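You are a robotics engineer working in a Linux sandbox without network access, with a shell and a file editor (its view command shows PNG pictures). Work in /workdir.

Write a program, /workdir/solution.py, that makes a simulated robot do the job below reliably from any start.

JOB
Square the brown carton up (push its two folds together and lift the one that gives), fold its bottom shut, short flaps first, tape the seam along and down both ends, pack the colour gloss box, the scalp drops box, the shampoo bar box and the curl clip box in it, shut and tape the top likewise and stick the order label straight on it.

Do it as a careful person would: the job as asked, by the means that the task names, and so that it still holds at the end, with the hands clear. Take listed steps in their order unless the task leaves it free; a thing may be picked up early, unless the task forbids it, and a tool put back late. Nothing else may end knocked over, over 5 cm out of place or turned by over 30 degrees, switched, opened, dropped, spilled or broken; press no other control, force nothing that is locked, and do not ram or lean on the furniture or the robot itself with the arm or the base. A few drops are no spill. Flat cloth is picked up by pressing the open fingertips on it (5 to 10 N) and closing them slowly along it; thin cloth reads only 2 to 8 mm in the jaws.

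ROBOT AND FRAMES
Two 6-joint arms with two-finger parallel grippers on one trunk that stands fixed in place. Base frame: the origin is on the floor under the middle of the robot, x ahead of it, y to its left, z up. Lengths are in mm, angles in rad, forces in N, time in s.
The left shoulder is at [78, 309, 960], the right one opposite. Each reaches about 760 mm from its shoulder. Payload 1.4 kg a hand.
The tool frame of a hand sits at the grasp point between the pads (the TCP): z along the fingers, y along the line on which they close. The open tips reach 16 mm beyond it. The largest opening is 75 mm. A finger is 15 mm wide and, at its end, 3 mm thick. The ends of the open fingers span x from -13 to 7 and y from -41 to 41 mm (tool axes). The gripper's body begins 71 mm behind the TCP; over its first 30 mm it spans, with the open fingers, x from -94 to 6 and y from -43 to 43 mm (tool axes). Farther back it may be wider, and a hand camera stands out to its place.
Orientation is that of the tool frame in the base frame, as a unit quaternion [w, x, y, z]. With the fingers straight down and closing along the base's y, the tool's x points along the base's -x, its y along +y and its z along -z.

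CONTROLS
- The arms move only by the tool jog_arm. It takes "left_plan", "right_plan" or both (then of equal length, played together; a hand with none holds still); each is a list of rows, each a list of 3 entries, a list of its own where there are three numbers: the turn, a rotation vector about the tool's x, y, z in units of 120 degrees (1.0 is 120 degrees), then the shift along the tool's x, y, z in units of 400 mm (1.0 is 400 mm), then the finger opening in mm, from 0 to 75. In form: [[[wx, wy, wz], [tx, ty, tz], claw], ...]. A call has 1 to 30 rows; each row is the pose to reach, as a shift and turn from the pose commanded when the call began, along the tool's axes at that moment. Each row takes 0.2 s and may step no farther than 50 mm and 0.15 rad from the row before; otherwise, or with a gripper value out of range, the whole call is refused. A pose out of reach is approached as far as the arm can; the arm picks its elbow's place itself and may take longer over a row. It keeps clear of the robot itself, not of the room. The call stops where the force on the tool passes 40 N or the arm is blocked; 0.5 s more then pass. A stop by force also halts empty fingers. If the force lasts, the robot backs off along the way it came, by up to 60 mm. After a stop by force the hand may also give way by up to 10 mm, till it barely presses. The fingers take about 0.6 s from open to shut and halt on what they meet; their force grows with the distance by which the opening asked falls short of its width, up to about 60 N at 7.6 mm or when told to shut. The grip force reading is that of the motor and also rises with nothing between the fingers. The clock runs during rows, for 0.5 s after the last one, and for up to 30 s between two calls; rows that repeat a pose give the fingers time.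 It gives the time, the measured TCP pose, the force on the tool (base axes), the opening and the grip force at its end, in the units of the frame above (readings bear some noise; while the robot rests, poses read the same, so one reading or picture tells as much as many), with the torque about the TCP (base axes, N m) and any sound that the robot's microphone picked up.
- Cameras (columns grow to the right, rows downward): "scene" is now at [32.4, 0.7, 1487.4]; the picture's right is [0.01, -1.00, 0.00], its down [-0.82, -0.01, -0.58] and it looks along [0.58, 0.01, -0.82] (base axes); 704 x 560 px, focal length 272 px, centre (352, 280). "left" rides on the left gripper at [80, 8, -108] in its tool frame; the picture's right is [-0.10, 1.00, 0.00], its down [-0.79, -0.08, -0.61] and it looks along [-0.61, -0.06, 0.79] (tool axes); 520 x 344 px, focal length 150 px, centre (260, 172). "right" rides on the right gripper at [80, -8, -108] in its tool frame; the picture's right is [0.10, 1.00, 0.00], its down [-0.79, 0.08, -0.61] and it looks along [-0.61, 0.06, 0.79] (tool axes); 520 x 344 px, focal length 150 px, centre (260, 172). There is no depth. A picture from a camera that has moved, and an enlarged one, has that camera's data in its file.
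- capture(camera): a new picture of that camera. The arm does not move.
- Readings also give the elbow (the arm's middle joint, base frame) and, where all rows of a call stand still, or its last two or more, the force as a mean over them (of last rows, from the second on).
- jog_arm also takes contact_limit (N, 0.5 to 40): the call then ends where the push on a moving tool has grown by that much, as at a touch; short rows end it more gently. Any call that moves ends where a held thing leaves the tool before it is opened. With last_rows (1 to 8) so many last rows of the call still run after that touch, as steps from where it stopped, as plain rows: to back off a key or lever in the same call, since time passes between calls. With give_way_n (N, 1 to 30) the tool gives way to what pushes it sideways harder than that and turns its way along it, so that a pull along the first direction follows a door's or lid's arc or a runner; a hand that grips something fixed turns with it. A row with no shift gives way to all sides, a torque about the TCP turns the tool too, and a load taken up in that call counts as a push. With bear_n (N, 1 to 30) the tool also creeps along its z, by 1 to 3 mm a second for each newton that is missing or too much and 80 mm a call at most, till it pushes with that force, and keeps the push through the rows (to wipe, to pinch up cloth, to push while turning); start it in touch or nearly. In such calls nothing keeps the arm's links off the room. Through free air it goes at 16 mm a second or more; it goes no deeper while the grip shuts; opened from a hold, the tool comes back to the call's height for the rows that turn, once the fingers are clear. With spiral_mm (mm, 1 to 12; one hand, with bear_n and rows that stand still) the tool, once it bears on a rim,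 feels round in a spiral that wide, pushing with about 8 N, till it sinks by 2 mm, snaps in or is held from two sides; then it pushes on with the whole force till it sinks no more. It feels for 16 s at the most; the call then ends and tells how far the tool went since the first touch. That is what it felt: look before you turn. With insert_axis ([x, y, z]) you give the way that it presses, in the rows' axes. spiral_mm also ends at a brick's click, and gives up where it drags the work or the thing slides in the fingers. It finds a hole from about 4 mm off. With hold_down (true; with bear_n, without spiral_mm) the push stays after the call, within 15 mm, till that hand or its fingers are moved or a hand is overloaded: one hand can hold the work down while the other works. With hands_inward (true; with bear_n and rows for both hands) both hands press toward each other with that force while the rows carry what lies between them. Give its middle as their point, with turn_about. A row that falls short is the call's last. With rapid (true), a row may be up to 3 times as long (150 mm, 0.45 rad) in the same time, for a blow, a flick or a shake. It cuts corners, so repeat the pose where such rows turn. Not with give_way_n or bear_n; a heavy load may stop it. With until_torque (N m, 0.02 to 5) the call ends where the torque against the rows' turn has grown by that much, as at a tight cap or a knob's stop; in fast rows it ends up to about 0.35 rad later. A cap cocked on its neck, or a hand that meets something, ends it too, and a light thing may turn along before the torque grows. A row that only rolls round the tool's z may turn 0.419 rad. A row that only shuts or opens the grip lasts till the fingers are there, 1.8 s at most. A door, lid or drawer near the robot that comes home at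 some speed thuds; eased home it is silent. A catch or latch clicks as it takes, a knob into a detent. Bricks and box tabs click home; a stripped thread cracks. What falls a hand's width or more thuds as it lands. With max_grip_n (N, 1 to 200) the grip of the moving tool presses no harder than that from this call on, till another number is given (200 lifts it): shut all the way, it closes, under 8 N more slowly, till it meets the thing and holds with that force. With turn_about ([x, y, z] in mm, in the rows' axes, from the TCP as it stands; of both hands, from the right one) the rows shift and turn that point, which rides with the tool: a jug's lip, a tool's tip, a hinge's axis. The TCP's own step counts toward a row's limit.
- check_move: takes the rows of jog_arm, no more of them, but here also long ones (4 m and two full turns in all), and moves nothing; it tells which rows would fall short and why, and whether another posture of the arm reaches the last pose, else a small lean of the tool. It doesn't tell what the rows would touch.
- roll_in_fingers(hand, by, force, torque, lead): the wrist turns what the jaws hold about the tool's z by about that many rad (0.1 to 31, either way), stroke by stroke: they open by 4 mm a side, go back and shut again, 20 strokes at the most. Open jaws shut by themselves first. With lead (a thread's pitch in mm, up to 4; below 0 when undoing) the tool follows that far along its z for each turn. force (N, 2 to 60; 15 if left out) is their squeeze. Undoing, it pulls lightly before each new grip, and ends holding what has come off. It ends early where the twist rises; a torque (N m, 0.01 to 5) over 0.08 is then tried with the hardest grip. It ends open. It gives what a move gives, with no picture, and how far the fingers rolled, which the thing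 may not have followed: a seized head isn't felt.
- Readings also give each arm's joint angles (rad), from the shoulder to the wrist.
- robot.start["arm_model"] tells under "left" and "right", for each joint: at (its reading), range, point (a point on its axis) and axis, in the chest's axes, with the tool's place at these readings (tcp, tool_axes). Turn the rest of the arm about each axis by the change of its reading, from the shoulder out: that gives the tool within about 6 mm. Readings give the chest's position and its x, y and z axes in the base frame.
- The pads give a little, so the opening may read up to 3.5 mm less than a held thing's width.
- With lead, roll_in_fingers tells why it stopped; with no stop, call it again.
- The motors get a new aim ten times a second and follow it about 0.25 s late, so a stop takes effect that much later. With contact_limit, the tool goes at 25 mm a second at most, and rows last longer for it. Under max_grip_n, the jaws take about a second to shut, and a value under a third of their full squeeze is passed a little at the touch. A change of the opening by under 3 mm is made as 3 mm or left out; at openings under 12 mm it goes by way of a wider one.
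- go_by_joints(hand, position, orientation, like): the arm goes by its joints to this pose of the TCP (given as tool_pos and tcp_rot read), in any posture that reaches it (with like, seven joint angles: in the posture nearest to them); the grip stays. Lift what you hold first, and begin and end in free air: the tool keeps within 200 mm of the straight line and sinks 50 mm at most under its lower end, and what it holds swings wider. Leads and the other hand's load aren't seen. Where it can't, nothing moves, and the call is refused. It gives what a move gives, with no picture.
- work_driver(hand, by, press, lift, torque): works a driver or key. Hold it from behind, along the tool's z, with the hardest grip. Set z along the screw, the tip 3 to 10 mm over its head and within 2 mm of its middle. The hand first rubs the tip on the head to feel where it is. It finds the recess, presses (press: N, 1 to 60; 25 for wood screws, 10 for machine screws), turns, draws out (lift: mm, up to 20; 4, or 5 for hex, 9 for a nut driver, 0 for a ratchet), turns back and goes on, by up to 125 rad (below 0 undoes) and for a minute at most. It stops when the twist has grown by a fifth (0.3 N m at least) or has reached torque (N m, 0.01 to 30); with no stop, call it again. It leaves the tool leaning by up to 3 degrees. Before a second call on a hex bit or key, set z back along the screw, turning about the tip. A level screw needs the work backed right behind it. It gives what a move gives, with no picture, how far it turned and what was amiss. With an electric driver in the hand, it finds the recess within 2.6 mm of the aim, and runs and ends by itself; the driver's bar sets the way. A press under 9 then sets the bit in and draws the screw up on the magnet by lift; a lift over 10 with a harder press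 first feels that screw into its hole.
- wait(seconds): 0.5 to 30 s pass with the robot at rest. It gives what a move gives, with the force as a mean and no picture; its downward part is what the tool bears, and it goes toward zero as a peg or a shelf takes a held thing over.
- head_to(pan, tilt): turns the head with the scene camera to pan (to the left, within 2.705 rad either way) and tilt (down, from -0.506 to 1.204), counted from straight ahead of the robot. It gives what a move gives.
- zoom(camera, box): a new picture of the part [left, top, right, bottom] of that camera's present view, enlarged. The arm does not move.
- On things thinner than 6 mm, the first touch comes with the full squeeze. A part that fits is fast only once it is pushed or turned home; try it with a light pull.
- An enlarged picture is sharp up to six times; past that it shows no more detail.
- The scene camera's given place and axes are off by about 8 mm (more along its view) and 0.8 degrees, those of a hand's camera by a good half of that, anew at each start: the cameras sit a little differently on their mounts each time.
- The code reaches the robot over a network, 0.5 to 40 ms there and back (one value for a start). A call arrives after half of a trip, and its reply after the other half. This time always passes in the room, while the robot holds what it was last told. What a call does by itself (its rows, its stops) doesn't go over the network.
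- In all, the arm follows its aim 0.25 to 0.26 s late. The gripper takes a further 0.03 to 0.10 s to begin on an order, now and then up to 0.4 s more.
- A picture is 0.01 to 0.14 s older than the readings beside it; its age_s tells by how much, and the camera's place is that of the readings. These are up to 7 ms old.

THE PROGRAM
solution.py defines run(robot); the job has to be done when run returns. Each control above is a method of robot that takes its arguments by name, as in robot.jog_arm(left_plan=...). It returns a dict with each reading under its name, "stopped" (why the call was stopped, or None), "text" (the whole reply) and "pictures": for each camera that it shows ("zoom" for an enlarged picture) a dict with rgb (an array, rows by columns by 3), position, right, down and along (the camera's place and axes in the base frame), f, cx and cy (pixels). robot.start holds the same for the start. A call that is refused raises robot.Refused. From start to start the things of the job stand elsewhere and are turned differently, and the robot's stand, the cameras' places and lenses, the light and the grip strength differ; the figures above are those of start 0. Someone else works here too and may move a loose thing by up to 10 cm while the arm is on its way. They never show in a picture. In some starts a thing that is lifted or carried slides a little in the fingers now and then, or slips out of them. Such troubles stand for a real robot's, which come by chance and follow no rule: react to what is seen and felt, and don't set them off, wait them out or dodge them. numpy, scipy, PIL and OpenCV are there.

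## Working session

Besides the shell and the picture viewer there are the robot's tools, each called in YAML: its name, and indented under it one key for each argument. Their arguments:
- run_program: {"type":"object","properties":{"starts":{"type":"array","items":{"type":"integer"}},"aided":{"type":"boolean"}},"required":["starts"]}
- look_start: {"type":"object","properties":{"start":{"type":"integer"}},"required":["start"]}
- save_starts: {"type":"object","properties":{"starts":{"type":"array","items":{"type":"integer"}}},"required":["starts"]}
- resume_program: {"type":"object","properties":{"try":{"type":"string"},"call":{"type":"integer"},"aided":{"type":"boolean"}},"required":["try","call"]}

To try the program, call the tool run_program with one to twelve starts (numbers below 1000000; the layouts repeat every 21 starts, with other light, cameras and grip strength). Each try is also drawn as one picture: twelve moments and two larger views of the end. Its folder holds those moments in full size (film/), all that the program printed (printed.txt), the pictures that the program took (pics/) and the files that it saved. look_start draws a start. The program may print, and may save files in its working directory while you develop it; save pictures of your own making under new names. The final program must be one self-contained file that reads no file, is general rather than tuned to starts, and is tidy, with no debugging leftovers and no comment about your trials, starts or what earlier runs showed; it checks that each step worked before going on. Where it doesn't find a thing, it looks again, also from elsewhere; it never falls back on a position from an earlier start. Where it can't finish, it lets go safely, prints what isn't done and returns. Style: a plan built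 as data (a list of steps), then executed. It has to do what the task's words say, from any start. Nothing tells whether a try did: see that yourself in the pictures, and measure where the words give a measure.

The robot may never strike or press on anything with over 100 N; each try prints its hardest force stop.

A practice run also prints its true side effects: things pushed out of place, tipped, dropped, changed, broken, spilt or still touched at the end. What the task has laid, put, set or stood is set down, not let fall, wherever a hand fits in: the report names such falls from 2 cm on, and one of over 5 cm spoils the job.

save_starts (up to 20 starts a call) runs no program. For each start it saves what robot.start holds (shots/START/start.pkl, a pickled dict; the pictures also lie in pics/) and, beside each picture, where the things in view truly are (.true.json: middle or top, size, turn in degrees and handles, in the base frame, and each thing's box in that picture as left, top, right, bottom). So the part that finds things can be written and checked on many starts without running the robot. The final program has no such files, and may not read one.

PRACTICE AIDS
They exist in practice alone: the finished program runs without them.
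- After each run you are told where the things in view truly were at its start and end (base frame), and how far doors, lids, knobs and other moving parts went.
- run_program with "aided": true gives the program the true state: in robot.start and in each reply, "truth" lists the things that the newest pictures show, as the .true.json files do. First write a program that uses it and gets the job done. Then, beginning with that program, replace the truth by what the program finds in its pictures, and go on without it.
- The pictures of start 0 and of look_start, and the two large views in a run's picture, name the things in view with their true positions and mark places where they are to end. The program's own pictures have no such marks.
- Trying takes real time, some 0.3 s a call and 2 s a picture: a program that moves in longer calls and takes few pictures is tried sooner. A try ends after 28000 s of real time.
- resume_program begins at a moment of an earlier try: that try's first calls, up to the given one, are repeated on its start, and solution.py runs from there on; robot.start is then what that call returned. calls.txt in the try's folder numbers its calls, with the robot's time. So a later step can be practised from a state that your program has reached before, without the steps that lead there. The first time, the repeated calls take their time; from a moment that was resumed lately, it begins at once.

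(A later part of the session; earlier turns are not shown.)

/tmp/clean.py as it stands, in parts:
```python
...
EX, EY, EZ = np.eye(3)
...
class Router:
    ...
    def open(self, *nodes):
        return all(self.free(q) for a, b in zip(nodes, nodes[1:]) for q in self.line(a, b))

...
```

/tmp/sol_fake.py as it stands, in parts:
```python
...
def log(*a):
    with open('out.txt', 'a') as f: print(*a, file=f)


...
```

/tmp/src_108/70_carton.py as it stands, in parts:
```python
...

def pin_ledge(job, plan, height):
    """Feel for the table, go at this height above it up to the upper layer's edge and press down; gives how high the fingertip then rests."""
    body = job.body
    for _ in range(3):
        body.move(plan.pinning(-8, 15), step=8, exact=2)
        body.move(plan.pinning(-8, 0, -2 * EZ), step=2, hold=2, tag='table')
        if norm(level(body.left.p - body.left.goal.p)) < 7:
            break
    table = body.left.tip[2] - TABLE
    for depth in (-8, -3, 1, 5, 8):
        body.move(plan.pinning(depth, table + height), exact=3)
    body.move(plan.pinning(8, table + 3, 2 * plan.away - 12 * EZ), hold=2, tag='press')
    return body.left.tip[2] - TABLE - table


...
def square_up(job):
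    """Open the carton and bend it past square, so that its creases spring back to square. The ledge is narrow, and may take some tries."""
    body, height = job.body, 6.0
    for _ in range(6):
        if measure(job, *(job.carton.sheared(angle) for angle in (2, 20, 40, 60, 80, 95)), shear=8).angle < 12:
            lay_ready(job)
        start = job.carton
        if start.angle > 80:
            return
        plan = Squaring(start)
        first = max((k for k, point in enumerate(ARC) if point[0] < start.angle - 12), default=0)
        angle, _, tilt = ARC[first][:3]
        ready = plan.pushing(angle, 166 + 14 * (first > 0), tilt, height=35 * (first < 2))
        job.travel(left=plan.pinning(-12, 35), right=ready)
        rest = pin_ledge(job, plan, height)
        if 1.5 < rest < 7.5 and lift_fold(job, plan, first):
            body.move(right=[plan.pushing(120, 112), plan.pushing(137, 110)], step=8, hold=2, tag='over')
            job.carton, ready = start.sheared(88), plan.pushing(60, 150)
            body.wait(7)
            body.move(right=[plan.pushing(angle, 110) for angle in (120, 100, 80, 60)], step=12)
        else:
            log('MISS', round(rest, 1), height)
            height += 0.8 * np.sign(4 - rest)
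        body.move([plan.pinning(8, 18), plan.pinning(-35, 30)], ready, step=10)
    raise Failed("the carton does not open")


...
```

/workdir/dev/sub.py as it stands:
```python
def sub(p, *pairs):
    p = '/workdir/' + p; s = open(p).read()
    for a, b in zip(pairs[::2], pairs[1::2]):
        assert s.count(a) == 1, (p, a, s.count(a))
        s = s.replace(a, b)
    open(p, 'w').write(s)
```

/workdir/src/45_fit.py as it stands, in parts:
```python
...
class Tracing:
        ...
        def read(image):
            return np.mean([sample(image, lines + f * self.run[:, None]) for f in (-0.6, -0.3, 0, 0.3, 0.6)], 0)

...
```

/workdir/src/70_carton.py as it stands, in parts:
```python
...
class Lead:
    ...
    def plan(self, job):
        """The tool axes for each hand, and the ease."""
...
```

run_program:
  starts: [91,54,52,90]
  aided: true

```text
start 91: the program ran to its end; ended at 911 s after 501 calls; force stops 0; side effects: none; picture: runs/109_start91/film.png
truly, at the start (base frame, mm): brown carton middle [364.0, -80.0, 742.0], turned -71.0 degrees; colour gloss box middle [395.0, 281.0, 758.0], turned -11.0 degrees; brown carton inside top [324.0, -93.0, 818.0], turned -71.0 degrees; scalp drops box middle [313.0, 119.0, 758.0], turned -169.0 degrees; shampoo bar box middle [514.0, 159.0, 755.0], turned 76.0 degrees; curl clip box middle [416.0, 136.0, 752.0], turned 53.0 degrees; order label middle [622.0, 126.0, 815.0], turned -110.0 degrees; brown carton left bottom flap middle [275.0, -73.0, 748.0], turned to 0.0 degrees (shut 90.0, open 0.0); brown carton left wall middle [353.0, -46.0, 748.0], turned to 2.0 degrees (shut 90.0, open 0.0); brown carton front bottom flap middle [283.0, -108.0, 742.0], turned to 0.0 degrees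 (shut 90.0, open 0.0); brown carton left top flap middle [431.0, -20.0, 748.0], turned to 0.0 degrees (shut 90.0, open 0.0); brown carton front top flap middle [446.0, -52.0, 742.0], turned to 0.0 degrees (shut 90.0, open 0.0); brown carton back wall middle [413.0, -222.0, 751.0], turned to 178.0 degrees (shut 90.0, open 0.0); brown carton back bottom flap middle [331.0, -249.0, 751.0], turned to 0.0 degrees (shut 90.0, open 0.0); brown carton back top flap middle [494.0, -194.0, 751.0], turned to 0.0 degrees (shut 90.0, open 0.0); label feeder middle [646.0, 117.0, 777.0], turned -110.0 degrees
truly, at the end (base frame, mm): brown carton middle [477.0, -104.0, 742.0], turned -114.0 degrees; colour gloss box middle [395.0, 281.0, 758.0], turned -11.0 degrees; brown carton inside top [439.0, -87.0, 819.0], turned -114.0 degrees; scalp drops box middle [446.0, 385.0, 758.0], turned -98.0 degrees; shampoo bar box middle [514.0, 159.0, 755.0], turned 76.0 degrees; curl clip box middle [350.0, 165.0, 752.0], turned 66.0 degrees; order label middle [622.0, 126.0, 815.0], turned -110.0 degrees; brown carton front bottom flap middle [399.0, -69.0, 742.0], turned to -0.1 degrees (shut 90.0, open 0.0); brown carton left bottom flap middle [417.0, -39.0, 748.0], turned to 0.4 degrees (shut 90.0, open 0.0); brown carton right wall middle [401.0, -273.0, 744.0], turned to 2.0 degrees (shut 90.0, open 0.0); brown carton right bottom flap middle [326.0, -239.0, 744.0], turned to -0.0 degrees (shut 90.0, open 0.0); brown carton back wall middle [416.0, -241.0, 751.0], turned to 178.0 degrees (shut 90.0, open 0.0); brown carton back bottom flap middle [337.0, -206.0, 751.0], turned to 0.0 degrees (shut 90.0, open 0.0); brown carton back top flap middle [495.0, -277.0, 751.0], turned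 to 0.0 degrees (shut 90.0, open 0.0); brown carton left wall middle [492.0, -72.0, 748.0], turned to 2.0 degrees (shut 90.0, open 0.0); red tape gun middle [464.0, -517.0, 769.0], turned 12.0 degrees
truly, parts that move: brown carton left bottom flap turns from 90 (shut) to 0 (open) degrees: 0 at the start, 0 to 0.6 on the way, 0.4 at the end; brown carton left wall turns from 90 (shut) to 0 (open) degrees: 2 at the start, 2 to 2 on the way, 2 at the end; brown carton front bottom flap turns from 90 (shut) to 0 (open) degrees: 0 at the start, -0.1 to 0 on the way, -0.1 at the end; brown carton left top flap turns from 90 (shut) to 0 (open) degrees: 0 at the start, 0 to 0 on the way, 0 at the end; brown carton front top flap turns from 90 (shut) to 0 (open) degrees: 0 at the start, 0 to 0 on the way, 0 at the end; brown carton back wall turns from 90 (shut) to 0 (open) degrees: 178 at the start, 178 to 178 on the way, 178 at the end; brown carton back bottom flap turns from 90 (shut) to 0 (open) degrees: 0 at the start, 0 to 0 on the way, 0 at the end; brown carton back top flap turns from 90 (shut) to 0 (open) degrees: 0 at the start, 0 to 0 on the way, 0 at the end

start 54: the program ran to its end; ended at 776 s after 420 calls; force stops 0; side effects: none; picture: runs/109_start54/film.png
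truly, at the start (base frame, mm): brown carton middle [440.0, -145.0, 742.0], turned -90.0 degrees; colour gloss box middle [359.0, 245.0, 758.0], turned 14.0 degrees; brown carton inside top [398.0, -145.0, 818.0], turned -90.0 degrees; scalp drops box middle [491.0, 96.0, 758.0], turned 84.0 degrees; shampoo bar box middle [310.0, 81.0, 755.0], turned -53.0 degrees; curl clip box middle [533.0, 201.0, 752.0], turned -28.0 degrees; order label middle [590.0, 80.0, 815.0], turned -90.0 degrees; brown carton left bottom flap middle [358.0, -110.0, 748.0], turned to 0.0 degrees (shut 90.0, open 0.0); brown carton front bottom flap middle [354.0, -145.0, 742.0], turned to 0.0 degrees (shut 90.0, open 0.0); brown carton left wall middle [440.0, -110.0, 748.0], turned to 2.0 degrees (shut 90.0, open 0.0); brown carton back bottom flap middle [354.0, -295.0, 751.0], turned to 0.0 degrees (shut 90.0, open 0.0); brown carton back wall middle [440.0, -295.0, 751.0], turned to 178.0 degrees (shut 90.0, open 0.0); brown carton left top flap middle [522.0, -110.0, 748.0], turned to 0.0 degrees (shut 90.0, open 0.0); brown carton front top flap middle [526.0, -145.0, 742.0], turned to 0.0 degrees (shut 90.0, open 0.0); brown carton back top flap middle [526.0, -295.0, 751.0], turned to 0.0 degrees (shut 90.0, open 0.0); label feeder middle [616.0, 80.0, 777.0], turned -90.0 degrees
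truly, at the end (base frame, mm): brown carton middle [466.0, -164.0, 742.0], turned -113.0 degrees; colour gloss box middle [359.0, 245.0, 758.0], turned 14.0 degrees; brown carton inside top [427.0, -147.0, 819.0], turned -113.0 degrees; scalp drops box middle [491.0, 96.0, 758.0], turned 84.0 degrees; shampoo bar box middle [552.0, 309.0, 755.0], turned -89.0 degrees; curl clip box middle [533.0, 201.0, 752.0], turned -28.0 degrees; order label middle [590.0, 80.0, 815.0], turned -90.0 degrees; brown carton front bottom flap middle [386.0, -130.0, 742.0], turned to -0.1 degrees (shut 90.0, open 0.0); brown carton left bottom flap middle [404.0, -99.0, 748.0], turned to 0.2 degrees (shut 90.0, open 0.0); brown carton right wall middle [393.0, -334.0, 744.0], turned to 2.0 degrees (shut 90.0, open 0.0); brown carton back wall middle [407.0, -302.0, 751.0], turned to 178.0 degrees (shut 90.0, open 0.0); brown carton right bottom flap middle [317.0, -302.0, 744.0], turned to -0.0 degrees (shut 90.0, open 0.0); brown carton back top flap middle [486.0, -335.0, 751.0], turned to 0.0 degrees (shut 90.0, open 0.0); brown carton back bottom flap middle [328.0, -268.0, 751.0], turned to 0.0 degrees (shut 90.0, open 0.0); red tape gun middle [464.0, -536.0, 769.0], turned 10.0 degrees; brown carton left wall middle [479.0, -131.0, 748.0], turned to 2.0 degrees (shut 90.0, open 0.0)
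truly, parts that move: brown carton left bottom flap turns from 90 (shut) to 0 (open) degrees: 0 at the start, 0 to 0.6 on the way, 0.2 at the end; brown carton front bottom flap turns from 90 (shut) to 0 (open) degrees: 0 at the start, -0.1 to 0.1 on the way, -0.1 at the end; brown carton left wall turns from 90 (shut) to 0 (open) degrees: 2 at the start, 2 to 2 on the way, 2 at the end; brown carton back bottom flap turns from 90 (shut) to 0 (open) degrees: 0 at the start, 0 to 0 on the way, 0 at the end; brown carton back wall turns from 90 (shut) to 0 (open) degrees: 178 at the start, 178 to 178 on the way, 178 at the end; brown carton left top flap turns from 90 (shut) to 0 (open) degrees: 0 at the start, 0 to 0 on the way, 0 at the end; brown carton front top flap turns from 90 (shut) to 0 (open) degrees: 0 at the start, 0 to 0 on the way, 0 at the end; brown carton back top flap turns from 90 (shut) to 0 (open) degrees: 0 at the start, 0 to 0 on the way, 0 at the end

start 52: the program ran to its end; ended at 683 s after 403 calls; force stops 1, the hardest at 63 N; side effects: po carton left bottom is still touched; po carton front bottom is still touched; po carton right is still touched; picture: runs/109_start52/film.png
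truly, at the start (base frame, mm): brown carton middle [463.0, -290.0, 742.0], turned -99.0 degrees; colour gloss box middle [404.0, 154.0, 758.0], turned 67.0 degrees; brown carton inside top [421.0, -283.0, 818.0], turned -99.0 degrees; scalp drops box middle [380.0, 30.0, 758.0], turned -87.0 degrees; shampoo bar box middle [424.0, -55.0, 755.0], turned -167.0 degrees; curl clip box middle [517.0, 58.0, 752.0], turned -87.0 degrees; order label middle [606.0, -13.0, 815.0], turned -84.0 degrees; brown carton left bottom flap middle [387.0, -242.0, 748.0], turned to 0.0 degrees (shut 90.0, open 0.0); brown carton front bottom flap middle [378.0, -276.0, 742.0], turned to 0.0 degrees (shut 90.0, open 0.0); brown carton left wall middle [469.0, -255.0, 748.0], turned to 2.0 degrees (shut 90.0, open 0.0); brown carton back bottom flap middle [354.0, -424.0, 751.0], turned to 0.0 degrees (shut 90.0, open 0.0); brown carton back wall middle [439.0, -438.0, 751.0], turned to 178.0 degrees (shut 90.0, open 0.0); brown carton left top flap middle [550.0, -268.0, 748.0], turned to 0.0 degrees (shut 90.0, open 0.0); brown carton front top flap middle [548.0, -304.0, 742.0], turned to 0.0 degrees (shut 90.0, open 0.0); brown carton back top flap middle [524.0, -452.0, 751.0], turned to 0.0 degrees (shut 90.0, open 0.0)
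truly, at the end (base frame, mm): brown carton middle [505.0, -265.0, 742.0], turned -116.0 degrees; colour gloss box middle [404.0, 154.0, 758.0], turned 67.0 degrees; brown carton inside top [467.0, -247.0, 819.0], turned -116.0 degrees; scalp drops box middle [437.0, 222.0, 758.0], turned -102.0 degrees; shampoo bar box middle [536.0, 284.0, 755.0], turned -91.0 degrees; curl clip box middle [642.0, 125.0, 752.0], turned -107.0 degrees; order label middle [606.0, -13.0, 815.0], turned -84.0 degrees; brown carton front bottom flap middle [428.0, -227.0, 742.0], turned to -0.1 degrees (shut 90.0, open 0.0); brown carton left bottom flap middle [447.0, -198.0, 748.0], turned to 0.4 degrees (shut 90.0, open 0.0); brown carton right wall middle [424.0, -432.0, 745.0], turned to 2.1 degrees (shut 90.0, open 0.0); brown carton back wall middle [439.0, -400.0, 751.0], turned to 177.9 degrees (shut 90.0, open 0.0); brown carton right bottom flap middle [350.0, -395.0, 745.0], turned to -0.0 degrees (shut 90.0, open 0.0); brown carton left wall middle [521.0, -234.0, 748.0], turned to 2.1 degrees (shut 90.0, open 0.0); brown carton back top flap middle [517.0, -438.0, 751.0], turned to 0.0 degrees (shut 90.0, open 0.0); brown carton back bottom flap middle [362.0, -362.0, 751.0], turned to 0.0 degrees (shut 90.0, open 0.0); brown carton left top flap middle [595.0, -270.0, 748.0], turned to 0.0 degrees (shut 90.0, open 0.0)
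truly, parts that move: brown carton left bottom flap turns from 90 (shut) to 0 (open) degrees: 0 at the start, -0.1 to 0.6 on the way, 0.4 at the end; brown carton front bottom flap turns from 90 (shut) to 0 (open) degrees: 0 at the start, -0.1 to 0 on the way, -0.1 at the end; brown carton left wall turns from 90 (shut) to 0 (open) degrees: 2 at the start, 2 to 2.1 on the way, 2.1 at the end; brown carton back bottom flap turns from 90 (shut) to 0 (open) degrees: 0 at the start, 0 to 0 on the way, 0 at the end; brown carton back wall turns from 90 (shut) to 0 (open) degrees: 178 at the start, 177.9 to 178 on the way, 177.9 at the end; brown carton left top flap turns from 90 (shut) to 0 (open) degrees: 0 at the start, 0 to 0 on the way, 0 at the end; brown carton front top flap turns from 90 (shut) to 0 (open) degrees: 0 at the start, 0 to 0 on the way, 0 at the end; brown carton back top flap turns from 90 (shut) to 0 (open) degrees: 0 at the start, 0 to 0 on the way, 0 at the end
failed in pin

start 90: the program ran to its end; ended at 935 s after 503 calls; force stops 0; side effects: none; picture: runs/109_start90/film.png
truly, at the start (base frame, mm): brown carton middle [493.0, -239.0, 742.0], turned -95.0 degrees; colour gloss box middle [466.0, 107.0, 758.0], turned 167.0 degrees; brown carton inside top [451.0, -236.0, 818.0], turned -95.0 degrees; scalp drops box middle [386.0, 150.0, 758.0], turned -171.0 degrees; shampoo bar box middle [567.0, 94.0, 755.0], turned 136.0 degrees; curl clip box middle [550.0, -59.0, 752.0], turned -37.0 degrees; order label middle [712.0, 76.0, 815.0], turned -123.0 degrees; brown carton left bottom flap middle [414.0, -198.0, 748.0], turned to 0.0 degrees (shut 90.0, open 0.0); brown carton front bottom flap middle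 [407.0, -233.0, 742.0], turned to 0.0 degrees (shut 90.0, open 0.0); brown carton left wall middle [496.0, -204.0, 748.0], turned to 2.0 degrees (shut 90.0, open 0.0); brown carton back bottom flap middle [395.0, -382.0, 751.0], turned to 0.0 degrees (shut 90.0, open 0.0); brown carton left top flap middle [578.0, -211.0, 748.0], turned to 0.0 degrees (shut 90.0, open 0.0); brown carton back wall middle [481.0, -389.0, 751.0], turned to 178.0 degrees (shut 90.0, open 0.0); brown carton back top flap middle [567.0, -396.0, 751.0], turned to 0.0 degrees (shut 90.0, open 0.0)
truly, at the end (base frame, mm): brown carton middle [571.0, -209.0, 742.0], turned -127.0 degrees; colour gloss box middle [429.0, 250.0, 758.0], turned -98.0 degrees; brown carton inside top [537.0, -184.0, 819.0], turned -127.0 degrees; scalp drops box middle [386.0, 150.0, 758.0], turned -171.0 degrees; shampoo bar box middle [561.0, 271.0, 755.0], turned 66.0 degrees; curl clip box middle [470.0, 151.0, 752.0], turned -90.0 degrees; order label middle [712.0, 76.0, 815.0], turned -123.0 degrees; brown carton right wall middle [459.0, -357.0, 744.0], turned to 2.0 degrees (shut 90.0, open 0.0); brown carton right bottom flap middle [393.0, -307.0, 744.0], turned to -0.0 degrees (shut 90.0, open 0.0); brown carton back wall middle [480.0, -329.0, 751.0], turned to 178.0 degrees (shut 90.0, open 0.0); brown carton back top flap middle [549.0, -381.0, 751.0], turned to 0.0 degrees (shut 90.0, open 0.0); brown carton back bottom flap middle [411.0, -277.0, 751.0], turned to 0.0 degrees (shut 90.0, open 0.0); red tape gun middle [590.0, -603.0, 769.0], turned 17.0 degrees; brown carton front top flap middle [639.0, -262.0, 742.0], turned to 0.0 degrees (shut 90.0, open 0.0); brown carton front bottom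 flap middle [502.0, -157.0, 742.0], turned to -0.0 degrees (shut 90.0, open 0.0); brown carton left wall middle [592.0, -181.0, 748.0], turned to 2.0 degrees (shut 90.0, open 0.0)
truly, parts that move: brown carton left bottom flap turns from 90 (shut) to 0 (open) degrees: 0 at the start, 0 to 0.6 on the way, 0.4 at the end; brown carton front bottom flap turns from 90 (shut) to 0 (open) degrees: 0 at the start, -0.1 to 0 on the way, -0 at the end; brown carton left wall turns from 90 (shut) to 0 (open) degrees: 2 at the start, 2 to 2 on the way, 2 at the end; brown carton back bottom flap turns from 90 (shut) to 0 (open) degrees: 0 at the start, 0 to 0 on the way, 0 at the end; brown carton left top flap turns from 90 (shut) to 0 (open) degrees: 0 at the start, 0 to 0 on the way, 0 at the end; brown carton back wall turns from 90 (shut) to 0 (open) degrees: 178 at the start, 178 to 178 on the way, 178 at the end; brown carton back top flap turns from 90 (shut) to 0 (open) degrees: 0 at the start, 0 to 0 on the way, 0 at the end; brown carton front top flap turns from 90 (shut) to 0 (open) degrees: 0 at the start, 0 to 0 on the way, 0 at the end
```

```bash
cd /workdir; grep "PIN\|STOP" runs/109_start*/out.txt | cut -c1-220; cat dev/x32.py
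```

```text
runs/109_start52/out.txt:PIN 12.0 h 6.0 rest 4.9 res 10.4 slid 0.1 4.3
runs/109_start52/out.txt:PIN 18.0 h 6.0 rest 5.8 res 10.3 slid 0.2 4.1
runs/109_start52/out.txt:PIN 12.0 h 6.0 rest 11.3 res None slid -3.0 5.7
runs/109_start52/out.txt:PIN 18.0 h 5.2 rest 8.0 res None slid 1.7 1.4
runs/109_start52/out.txt:PIN 12.0 h 4.4 rest 5.4 res 10.3 slid 1.2 4.2
runs/109_start52/out.txt:  STOP 403 stopped in row 5 (left hand): the force on the tool passed its limit at 63 N (the readings are from after the stop); the commanded pose is now the measured one
runs/109_start54/out.txt:PIN 12.0 h 6.0 rest 5.8 res 8.5 slid 0.3 2.5
runs/109_start54/out.txt:PIN 18.0 h 6.0 rest 3.6 res -6.3 slid 16.9 3.7
runs/109_start54/out.txt:PIN 12.0 h 6.0 rest 2.9 res -6.1 slid 16.2 3.5
runs/109_start54/out.txt:PIN 18.0 h 6.0 rest 6.1 res 7.8 slid 0.5 3.7
runs/109_start54/out.txt:PIN 12.0 h 6.0 rest 6.1 res 6.5 slid 1.8 3.5
runs/109_start54/out.txt:PIN 18.0 h 6.0 rest 6.7 res 8.3 slid 0.3 4.7
runs/109_start54/out.txt:PIN 12.0 h 6.0 rest 5.9 res 7.8 slid 0.7 2.2
runs/109_start54/out.txt:PIN 18.0 h 6.0 rest 5.1 res 8.1 slid 0.2 3.8
runs/109_start54/out.txt:PIN 12.0 h 6.0 rest 6.4 res 8.3 slid -0.0 2.9
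runs/109_start54/out.txt:PIN 18.0 h 6.0 rest 5.4 res 8.0 slid 0.3 3.4
runs/109_start90/out.txt:PIN 12.0 h 6.0 rest 0.6 res None slid 0.1 4.3
runs/109_start90/out.txt:PIN 18.0 h 6.8 rest 2.7 res 8.3 slid 0.1 3.4
runs/109_start90/out.txt:PIN 12.0 h 6.8 rest 4.9 res 7.9 slid 0.6 4.3
runs/109_start90/out.txt:PIN 18.0 h 6.8 rest 10.5 res None slid -1.0 4.5
runs/109_start90/out.txt:PIN 12.0 h 6.0 rest 4.0 res 8.0 slid -0.3 3.9
runs/109_start90/out.txt:PIN 18.0 h 6.0 rest 4.6 res 6.8 slid 1.2 3.4
runs/109_start90/out.txt:PIN 12.0 h 6.0 rest 2.0 res -7.0 slid 17.0 5.4
runs/109_start90/out.txt:PIN 18.0 h 6.8 rest 4.9 res 8.1 slid -0.2 4.2
runs/109_start90/out.txt:PIN 12.0 h 6.8 rest 9.6 res None slid 0.2 4.9
runs/109_start90/out.txt:PIN 18.0 h 6.0 rest 0.7 res None slid -0.0 5.2
runs/109_start91/out.txt:PIN 12.0 h 6.0 rest 6.4 res 8.9 slid -0.1 4.0
runs/109_start91/out.txt:PIN 18.0 h 6.0 rest 1.7 res -1.5 slid 14.4 3.9
runs/109_start91/out.txt:PIN 12.0 h 6.8 rest 3.5 res 21.8 slid 0.4 2.8
runs/109_start91/out.txt:PIN 18.0 h 6.8 rest -0.0 res None slid 1.2 3.4
runs/109_start91/out.txt:PIN 12.0 h 7.6 rest 3.1 res 22.2 slid -2.2 6.5
runs/109_start91/out.txt:PIN 18.0 h 7.6 rest 6.3 res 8.8 slid 0.2 3.6
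runs/109_start91/out.txt:PIN 12.0 h 7.6 rest 10.9 res None slid 1.2 3.3
runs/109_start91/out.txt:PIN 18.0 h 6.8 rest -0.4 res None slid 1.3 3.7
runs/109_start91/out.txt:PIN 12.0 h 7.6 rest 11.2 res None slid -1.0 4.2
runs/109_start91/out.txt:PIN 18.0 h 6.8 rest 1.5 res 7.8 slid 1.0 3.4


def pin_test(job):
    body, height = job.body, 6.0
    for k in range(10):
        force = (12.0, 18.0)[k % 2]
        lay_ready(job)
        start = job.carton; plan = Squaring(start)
        ready = plan.pushing(0, 166, 25, height=35)
        job.travel(left=plan.pinning(-12, 35), right=ready)
        rest = pin_ledge(job, plan, height, force)
        res = None
        if 1.5 < rest < 7.5:
            body.move(right=plan.pushing(0, 166, 25, height=15), step=8, exact=1)
            body.move(right=plan.pushing(0, 166, 25, height=-6), step=3, hold=2)
            body.move(right=plan.pushing(*ARC[0]), step=4, hold=2, tag='touch')
            res = round((body.right.goal.p - body.right.p) @ plan.along, 1)
            body.move(right=plan.pushing(0, 166, 25, height=5), step=6)
        body.move([plan.pinning(8, 18), plan.pinning(-35, 30)], ready, step=10)
        now = measure(job)
        log('PIN', force, 'h', round(height, 1), 'rest', round(rest, 1), 'res', res, 'slid', round((now.centre - start.centre) @ plan.along, 1), round((now.centre - start.centre) @ plan.away, 1))
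        height += 0.8 * np.sign(np.clip(rest, 2.5, 7.5) - rest)


STEPS = [('survey', survey), ('room', make_room), ('pin', pin_test)]
```

```bash
cd /workdir; grep -n "def square_up" -A95 src/70_carton.py; grep -n "def pin_ledge" -A50 src/70_carton.py
```

```text
98:def square_up(job):
99-    """Open the carton and bend it past square, so that its creases spring back to square. The ledge is narrow, and may take some tries."""
100-    body, height, force = job.body, 6.0, 12.0
101-    for _ in range(6):
102-        if measure(job, *(job.carton.sheared(angle) for angle in (2, 20, 40, 60, 80, 95)), shear=8).angle < 12:
103-            lay_ready(job)
104-        start = job.carton
105-        if start.angle > 80:
106-            return
107-        plan = Squaring(start)
108-        first = max((k for k, point in enumerate(ARC) if point[0] < start.angle - 12), default=0)
109-        angle, _, tilt = ARC[first][:3]
110-        ready = plan.pushing(angle, 166 + 14 * (first > 0), tilt, height=35 * (first < 2))
111-        job.travel(left=plan.pinning(-12, 35), right=ready)
112-        rest = pin_ledge(job, plan, height, force)
113-        if 1.5 < rest < 7.5 and lift_fold(job, plan, first):
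114-            body.move(right=[plan.pushing(120, 112), plan.pushing(137, 110)], step=8, hold=2, tag='over')
115-            job.carton, ready = start.sheared(88), plan.pushing(60, 150)
116-            body.wait(7)
117-            body.move(right=[plan.pushing(angle, 110) for angle in (120, 100, 80, 60)], step=12)
118-        else:
119-            log('MISS', round(rest, 1), height, force)
120-            height += 0.8 * np.sign(np.clip(rest, 2.5, 7.5) - rest)
121-            force = 18.0 if 1.5 < rest < 7.5 else force
122-        body.move([plan.pinning(8, 18), plan.pinning(-35, 30)], ready, step=10)
123-    raise Failed("the carton does not open")
124-
125-
126-def on_flap(flap, hold, grip, off=0):
127-    """The jaws on a flap, or drawn so far off it: so far along it, slanted so much in its plane, and with the camera to this side."""
128-    shift, slant, side = hold
129-    along, normal, out = flap.axes.T
130-    return Way(flap.at(shift, 0, 10 + off), frame(sin(slant) * along - cos(slant) * out, y=side * normal), grip, ZERO, ZERO)
131-
132-
133-def raising(start, xy, yaw, rising):
134-    """The poses through which the carton is led to this place; a rising one turns up over its far edge on the way.
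135-
136-    While it lies, its upper flap is bent up a little, so that the hand is clear of the robot.
137-    """
138-    axis, twist, course = unit(level(start.along)), wrap(yaw - start.yaw, 180), []
139-    for angle, share, lift in ((0, 0, 0), (15, 0.1, 14), (30, 0.4, 24), (48, 0.7, 30), (64, 0.9, 29), (79, 1, 25), (90, 1, 16), (90, 1, -3)):
140-        there = start.put(start.centre[:2] + share * (xy - start.centre[:2]), rot(EZ, share * twist) @ rot(axis, rising * angle) @ start.axes)
141-        there = replace(there, centre=there.centre + lift * EZ)
142-        course.append(there.folded(["back"], BOTTOM, -15) if abs(there.axes[2, 2]) < 0.1 else there)
143-    return course
144-
145-
146-def sagging(carton, key):
147-    """The carton as it may hang from this flap, whose crease gives."""
148-    crease, R = carton.hinge(*key)[0], rot(unit(level(carton.along)), -12)
149-    return replace(carton, centre=crease + R @ (carton.centre - crease), axes=R @ carton.axes)
150-
151-
152-def skewed(carton):
153-    return [carton.put(carton.centre, angle=angle) for angle in (54, 66, 78, 102)]
154-
155-
156-def slide_out(job, start):
157-    """Pinch the lying tube low down, where that does not shear it, and slide it to a free place where its flap can be got at."""
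158-    twist = np.clip(wrap(95 - start.yaw, 180), -30, 30)
159-    leads = [(norm(shift) / 400, shoving(start, job.work_spot + (60, 0) + shift, twist, 0, 0, -55)) for shift in grid((-20, 21, 20), (-80, 1, 20))]
160-    feasible(best_of(leads, lambda lead: [lead.plan(job)[1]], 0.6), "stand the carton up").run(job)
161-
162-
163-def lead_by_flap(job, start):
164-    """Take the open carton by a flap, which leaves it square, and stand it on the flaps of its top at the work spot.
165-
166-    Where no hold reaches through all of that, it is only slid there as it lies.
167-    """
168-    body, key, lying = job.body, ("back", BOTTOM), start.axes[2, 2] > -0.9
169-    around, loose = job.solids("carton"), job.solids("carton", "table")
170-    gripped, options = raising(start, job.work_spot, WORK_YAW, lying)[0].flap(*key), []
171-    for dx, dy, yaw, rising in product((0, 20, 40), (0, -20, 20, -40, 40), (WORK_YAW, 95), {lying, False}):
172-        course = raising(start, job.work_spot + (dx + 60 * (lying and not rising), dy), yaw, rising)
173-        cost = (dx + abs(dy)) / 200 + (WORK_YAW - yaw) / 100 + 0.7 * (lying and not rising)
174-        room = min(clearance(there.solids(), loose) for there in course[2:] + [sagging(there, key) for there in course[2:-2] if rising]) / 12
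175-        among = [(there.flap(*key), around + [s for s in there.solids() if norm(s.centre - there.flap(*key).centre) > 1]) for there in course]
176-        options += [(cost + (abs(shift) + abs(slant)) / 500, (hand, (shift, slant, side), course, room, among))
177-                    for hand, shift, slant, side in product(SIDE, (0, -25, 25, -50, 50), range(-60, 61, 10), (1, -1))]
178-
179-    def nearing(hold, off):
180-        return replace(on_flap(start.flap(*key), hold, 50, off), R=on_flap(gripped, hold, 0).R)
181-
182-    def checks(option):
183-        hand, hold, _, room, among = option
184-        yield room
185-        yield gaps(body.arms[hand].spheres_at(on_flap(among[-1][0], hold, 4))[16:], [among[-1][0]]).min() / 8
186-        yield from body.eases(hand, [(on_flap(flap, hold, 4), solids) for flap, solids in among[1:-1]])
187-        yield from body.eases(hand, [(on_flap(among[-1][0], hold, 50, off), among[-1][1]) for off in (0, 52)])
188-        yield from body.eases(hand, [(nearing(hold, off), among[0][1]) for off in (0, 52)])
189-
190-    found = best_of(options, checks)
191-    if found[1] < BARELY and lying:
192-        return slide_out(job, start)
193-    hand, hold, course, _, _ = feasible(found, "stand the carton up")
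56:def pin_ledge(job, plan, height, force):
57-    """Feel for the table, go at this height above it up to the upper layer's edge and press down; gives how high the fingertip then rests."""
58-    body = job.body
59-    for _ in range(3):
60-        body.move(plan.pinning(-8, 15), step=8, exact=2)
61-        body.move(plan.pinning(-8, 0, -2 * EZ), step=2, hold=2, tag='table')
62-        if norm(level(body.left.p - body.left.goal.p)) < 7:
63-            break
64-    table = body.left.tip[2] - TABLE
65-    for depth in (-8, -3, 1, 5, 8):
66-        body.move(plan.pinning(depth, table + height), exact=3)
67-    body.move(plan.pinning(8, table + 3, 2 * plan.away - force * EZ), hold=2, tag='press')
68-    return body.left.tip[2] - TABLE - table
69-
70-
71-def opens(job, flat):
72-    """Whether the carton that was so flat has begun to open; it may instead have stayed as it was, or been tilted as a whole."""
73-    picture = clear_picture(job, flat.solids(), 600, ())
74-    shapes = [(flat.sheared(angle), rot(flat.along, -tilt)) for angle, tilt in ((22, 0), (20, 3), (2, 0), (2, 20))]
75-    fits = [fit_carton(job, shape.put(shape.centre, R @ shape.axes), picture, (), 6) for shape, R in shapes]
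76-    log('  opens', [(round(carton.angle), round(score, 2)) for carton, score in fits]); see(job, snap=False)
77-    return max(fits, key=lambda pair: pair[1])[0].angle > 12
78-
79-
80-def lift_fold(job, plan, first):
81-    """Push the right fold toward the pinned one and lift it, from this point of its arc on; whether it gives."""
82-    body = job.body
83-    if first == 0:
84-        body.move(right=plan.pushing(0, 166, 25, height=15), step=8, exact=1)
85-        body.move(right=plan.pushing(0, 166, 25, height=-6), step=3, hold=2)
86-    body.move(right=plan.pushing(*ARC[first]), step=4, hold=2, tag='touch')
87-    if first == 0 and (body.right.goal.p - body.right.p) @ plan.along < 3:
88-        return False
89-    if first < 3:
90-        body.move(right=[plan.pushing(*point) for point in ARC[first + 1:4]], step=3, turn=2, hold=1, tag='lift')
91-        if not opens(job, job.carton):
92-            body.move(right=[plan.pushing(*point) for point in ARC[2:0:-1]], step=6)
93-            return False
94-    body.move(right=[plan.pushing(*point) for point in ARC[max(first, 4):]], step=8, turn=3)
95-    return True
96-
97-
98-def square_up(job):
99-    """Open the carton and bend it past square, so that its creases spring back to square. The ledge is narrow, and may take some tries."""
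100-    body, height, force = job.body, 6.0, 12.0
101-    for _ in range(6):
102-        if measure(job, *(job.carton.sheared(angle) for angle in (2, 20, 40, 60, 80, 95)), shear=8).angle < 12:
103-            lay_ready(job)
104-        start = job.carton
105-        if start.angle > 80:
106-            return
```

```bash
cd /workdir; tail -n 22 runs/109_start52/out.txt | cut -c1-330; tail -n 12 runs/109_start52/calls.txt | cut -c1-260; sed -n 1,55p src/70_carton.py
```

```text
  seen #369 [ 453.9 -328.6  746.1] psi=63.8 ang=2.0  s=[0.56, 0.56] moved=[ 0.  -0.2] -0.0
  TRUE  #369 [ 469.7 -327.   746.4] psi=64.1 ang=2.0  up=[-0.1  0.1] n=10
  ??  #376 l e=[ 3.5 -3.4  5.7] p=[ 363.9 -202.5  772.9] q=[1.09, 1.03, 1.3, 0.09, 1.66, -0.85] dq=[ 0.2  0.1  0.9 -0.1  0.1 -0.1] cmd=[-0.3 -2.2  1.3 -1.2  1.1 -1.2] apart=161 trunk=56
  table #377 t=649.2 l tip=[ 364.9 -202.5  744.1] e=[-1.7  4.7  4.3] re=[ 1.3 -0.4  0.2] w=0.0
  press #398 t=674.3 l tip=[ 382.1 -214.9  748.4] e=[ 1.2 -0.3  1.1] re=[-0.1 -0.7 -0.1] w=0.0
  touch #402 t=681.4 r tip=[ 372.1 -501.9  740.9] e=[ -3.7 -14.1   7. ] re=[-1.1 -0.3 -0.9] w=0.0
  STOP 403 stopped in row 5 (left hand): the force on the tool passed its limit at 63 N (the readings are from after the stop); the commanded pose is now the measured one
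e 3014, in run
    if not g.get('RETRY'): step(job, *args)
                           ~~~~^^^^^^^^^^^^
  File "solution.py", line 3069, in pin_test
    body.move(right=plan.pushing(0, 166, 25, height=5), step=6)
    ~~~~~~~~~^^^^^^^^^^^^^^^^^^^^^^^^^^^^^^^^^^^^^^^^^^^^^^^^^^
  File "solution.py", line 2884, in move
    ok = _move(self, left, right, **k)
  File "solution.py", line 583, in move
    self.play(rows, **options)
    ~~~~~~~~~^^^^^^^^^^^^^^^^^
  File "solution.py", line 559, in play
    raise Failed("a hand has run into something or lost its hold") if reply["stopped"] else Crowded("the arms are in each other's way")
<run_path>.Failed: a hand has run into something or lost its hold

392 666.3 s jog_arm
393 667.4 s jog_arm
394 668.6 s jog_arm
395 669.7 s jog_arm
396 670.8 s jog_arm
397 671.9 s jog_arm
398 674.3 s jog_arm
399 675.8 s jog_arm
400 676.9 s jog_arm
401 679.2 s jog_arm
402 681.4 s jog_arm
403 682.9 s jog_arm
# ---------------------------------------------------------------- squaring and turning the carton

WORK_YAW = 105.0
# The right fingertip's way: its angle and radius about the lower layer's right crease, the hand's tilt, its push and its height.
ARC = [(0, 142, 25, 2, -6), (6, 141, 25, 3), (13, 141, 32, 3), (21, 141, 45, 3),
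       (30, 135, None, 3), (42, 125, None, 3), (60, 120, None, 1), (80, 120, None, 1), (100, 120, None, 1)]


class Squaring:
    """The hands' places for squaring a flat carton: the left one pins the ledge by which the lower layer's flap
    stands out, and so holds the left fold, while the right one pushes the right fold toward it and lifts it."""

    def __init__(self, flat):
        self.along = along = unit(level(flat.along))
        self.away = away = np.cross(along, EZ)
        left_fold, self.hinge = (level(crease) + TABLE * EZ for crease in flat.creases()[:2])
        self.ledge = left_fold - 115 * along - (HEIGHT / 2 + FLAP) * away
        self.pin = frame(0.75 * away - 0.4 * along - EZ, y=away)
        self.slant = frame(0.3 * away + 0.7 * along - 0.7 * EZ, x=-away)

    def pinning(self, depth, height, force=ZERO):
        return tip_at(self.ledge + depth * self.away + height * EZ, self.pin, force=force)

    def pushing(self, angle, radius, tilt=None, push=0.0, height=0.0):
        R = self.slant if tilt is None else frame(sin(tilt) * self.along - cos(tilt) * EZ, x=-self.away)
        point = self.hinge + radius * (sin(angle) * EZ - cos(angle) * self.along) + height * EZ
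        return tip_at(point, R, force=push * (self.along + EZ / 3))


def squaring_eases(job, flat):
    plan, around, loose = Squaring(flat), job.solids("carton"), job.solids("carton", "table")
    yield (plan.ledge[0] - job.top()[0, 0]) / 20
    yield from job.body.eases("right", [(way, around) for way in (plan.pushing(0, 166, 25), plan.pushing(21, 141, 45), plan.pushing(137, 110))])
    yield from job.body.eases("left", [(plan.pinning(-8, 4), around)])
    yield from (clearance(flat.sheared(angle).solids(), loose) / 10 for angle in (2, 135))


def lay_ready(job):
    """Slide the flat carton to where it can be squared and bent past square without touching anything."""
    for _ in range(4):
        start = measure(job)
        if least(squaring_eases(job, start)) > 0.55:
            return
        options = [(norm(shift[:2]) / 400 + abs(yaw - start.yaw) / 200, start.placed(*start.centre[:2] + shift, yaw))
                   for shift in grid((-60, 121, 10), (-90, 121, 10)) for yaw in range(75, 111, 5)]
        goal, ease = best_of(options, lambda flat: squaring_eases(job, flat))
        log('lay', place_of(start), '->', place_of(goal), round(ease, 2))
        if ease < least(squaring_eases(job, start)) + 0.15:
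            break
        course = [start.placed(*place_of(start) + f * (place_of(goal) - place_of(start))) for f in np.linspace(0, 1, 5)]
        drag(job, "carton", {hand: [there.shell.at(115 * side, 3, -25) for there in course] for hand, side in SIDE.items()}, 6)
        job.carton = goal
    feasible((None, least(squaring_eases(job, measure(job)))), "square the carton")
```

```bash
cd /workdir; cat > /tmp/e.py <<'EOF'
exec(open('/workdir/dev/sub.py').read())
sub('src/70_carton.py',
"def pin_ledge(job, plan, height, force):", "def pin_ledge(job, plan, height):",
"2 * plan.away - force * EZ), hold=2, tag='press')", "2 * plan.away - 12 * EZ), hold=2, tag='press')",
"    body, height, force = job.body, 6.0, 12.0\n", "    body, height = job.body, 6.0\n",
"pin_ledge(job, plan, height, force)\n", "pin_ledge(job, plan, height)\n",
"log('MISS', round(rest, 1), height, force)", "log('MISS', round(rest, 1), height)",
"np.clip(rest, 2.5, 7.5) - rest)\n            force = 18.0 if 1.5 < rest < 7.5 else force\n", "np.clip(rest, 3.5, 7.5) - rest)\n")
EOF
python3 /tmp/e.py; grep -n "force" src/70_carton.py | head; dev/mk.sh dev/x21.py; grep -n "def find" -A48 src/60_job.py; cat dev/cases.py
```

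```text
21:    def pinning(self, depth, height, force=ZERO):
22:        return tip_at(self.ledge + depth * self.away + height * EZ, self.pin, force=force)
27:        return tip_at(point, R, force=push * (self.along + EZ / 3))
233:    force: float
240:        return replace(tip, force=tip.force - self.weighs[min(k, len(self.weighs) - 1)] * EZ) if push > 0 else tip
262:        body.move(**both([0], self.force), step=4, hold=1)
264:            body.move(**both(range(k, min(k + 3, last + 1)), self.force), step=10, hold=1)
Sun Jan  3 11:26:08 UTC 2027
168:def find(job, name):
169-    thing = job.things[name]
170-    kind, place, others = kind_for(name, thing), place_of(thing), job.screens(name)
171-    for picture, reach in glances(job, kind.parts(place), 320 + max(kind.size)):
172-        found = kind.confirm(place, [picture], others)
173-        if found is None:
174-            found = kind.seek(round_about(place, reach), [picture], others)
175-        if found is not None and clearance(kind.parts(found), [job.things["leaflet"]]) > -25:
176-            job.things[name] = kind.at(*found)
177-            return job.things[name]
178-    raise Failed(f"the {name} is not to be seen")
179-
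180-
181-def seen_from(job, hand, name, thing):
182-    """The exact place of a thing that should lie here, as the hand over it sees it; None if it is not there."""
183-    kind = replace(kind_for(name, thing), foot=thing.centre[2] - thing.size[2] / 2)
184-    found = kind.confirm(np.r_[place_of(thing), 0], [job.eyes.look(hand, thing.centre, 2.2 * max(thing.size))], job.screens(name))
185-    return None if found is None else kind.at(*found)
186-
187-
188-def scan_flap(job, carton, picture, key):
189-    """The carton with this flap at the angle at which its free edges lie best on the picture's; those that show on its crease tell nothing."""
190-    others = [solid for solid in carton.solids() if norm(solid.centre - carton.flap(*key).centre) > 1] + job.screens("carton")
191-    across = unit(np.cross(carton.wall(key[0]).axes[:, 0], carton.hinge(*key)[0] - picture.p))
192-
193-    def support(angle):
194-        flaps = [carton.folded(key[:1], key[1], angle).flap(*key)]
195-        tracing = Tracing(picture, flaps, others, None, 12)
196-        free = ramp(np.abs((tracing.points(flaps) - picture.p) @ across), 5, 10)
197-        return free @ (tracing.scores(np.zeros(len(free))) - 0.4) - abs(angle - carton.flaps[key]) / 12
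198-
199-    return carton.folded(key[:1], key[1], max(range(-20, 93 + 26 * (key[0] in SHORT), 2), key=support))
200-
201-
202-def fit_carton(job, known, picture, flaps, shear):
203-    """The carton as the picture shows it near this guess, and how well it fits."""
204-    def fitted(guess, doubt):
205-        def carton(v):
206-            return guess.placed(*v[:3], angle=v[3], flaps={**guess.flaps, **dict(zip(flaps, v[4:]))})
207-
208-        values = np.r_[place_of(guess), guess.angle, [guess.flaps[key] for key in flaps]]
209-        found, score = fit(lambda v: carton(v).solids(), values, (5, 5, 3, shear, *[doubt] * len(flaps)), [picture], job.screens("carton"), reaches=(14, 6, 3))
210-        return carton(found), score
211-
212-    carton, score = fitted(known, 0)
213-    for key in 2 * list(flaps):
214-        carton = scan_flap(job, carton, picture, key)
215-    return fitted(carton, 3) if flaps else (carton, score)
216-
"""Replay of recorded perception cases: for name, n, job, args, kw, shots in cases(run)"""
exec(open('/workdir/dev/data.py').read())
import base64
def cases(run, which=None):
    D = load(run)
    for line in open(rundir(run) + '/cases.txt'):
        name, n, frozen = pickle.loads(base64.b64decode(line))
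        if which and name != which: continue
        job, a, k = thaw(frozen)
        yield name, n, job, a, k, [d for d in D if d['n'] > n]
```

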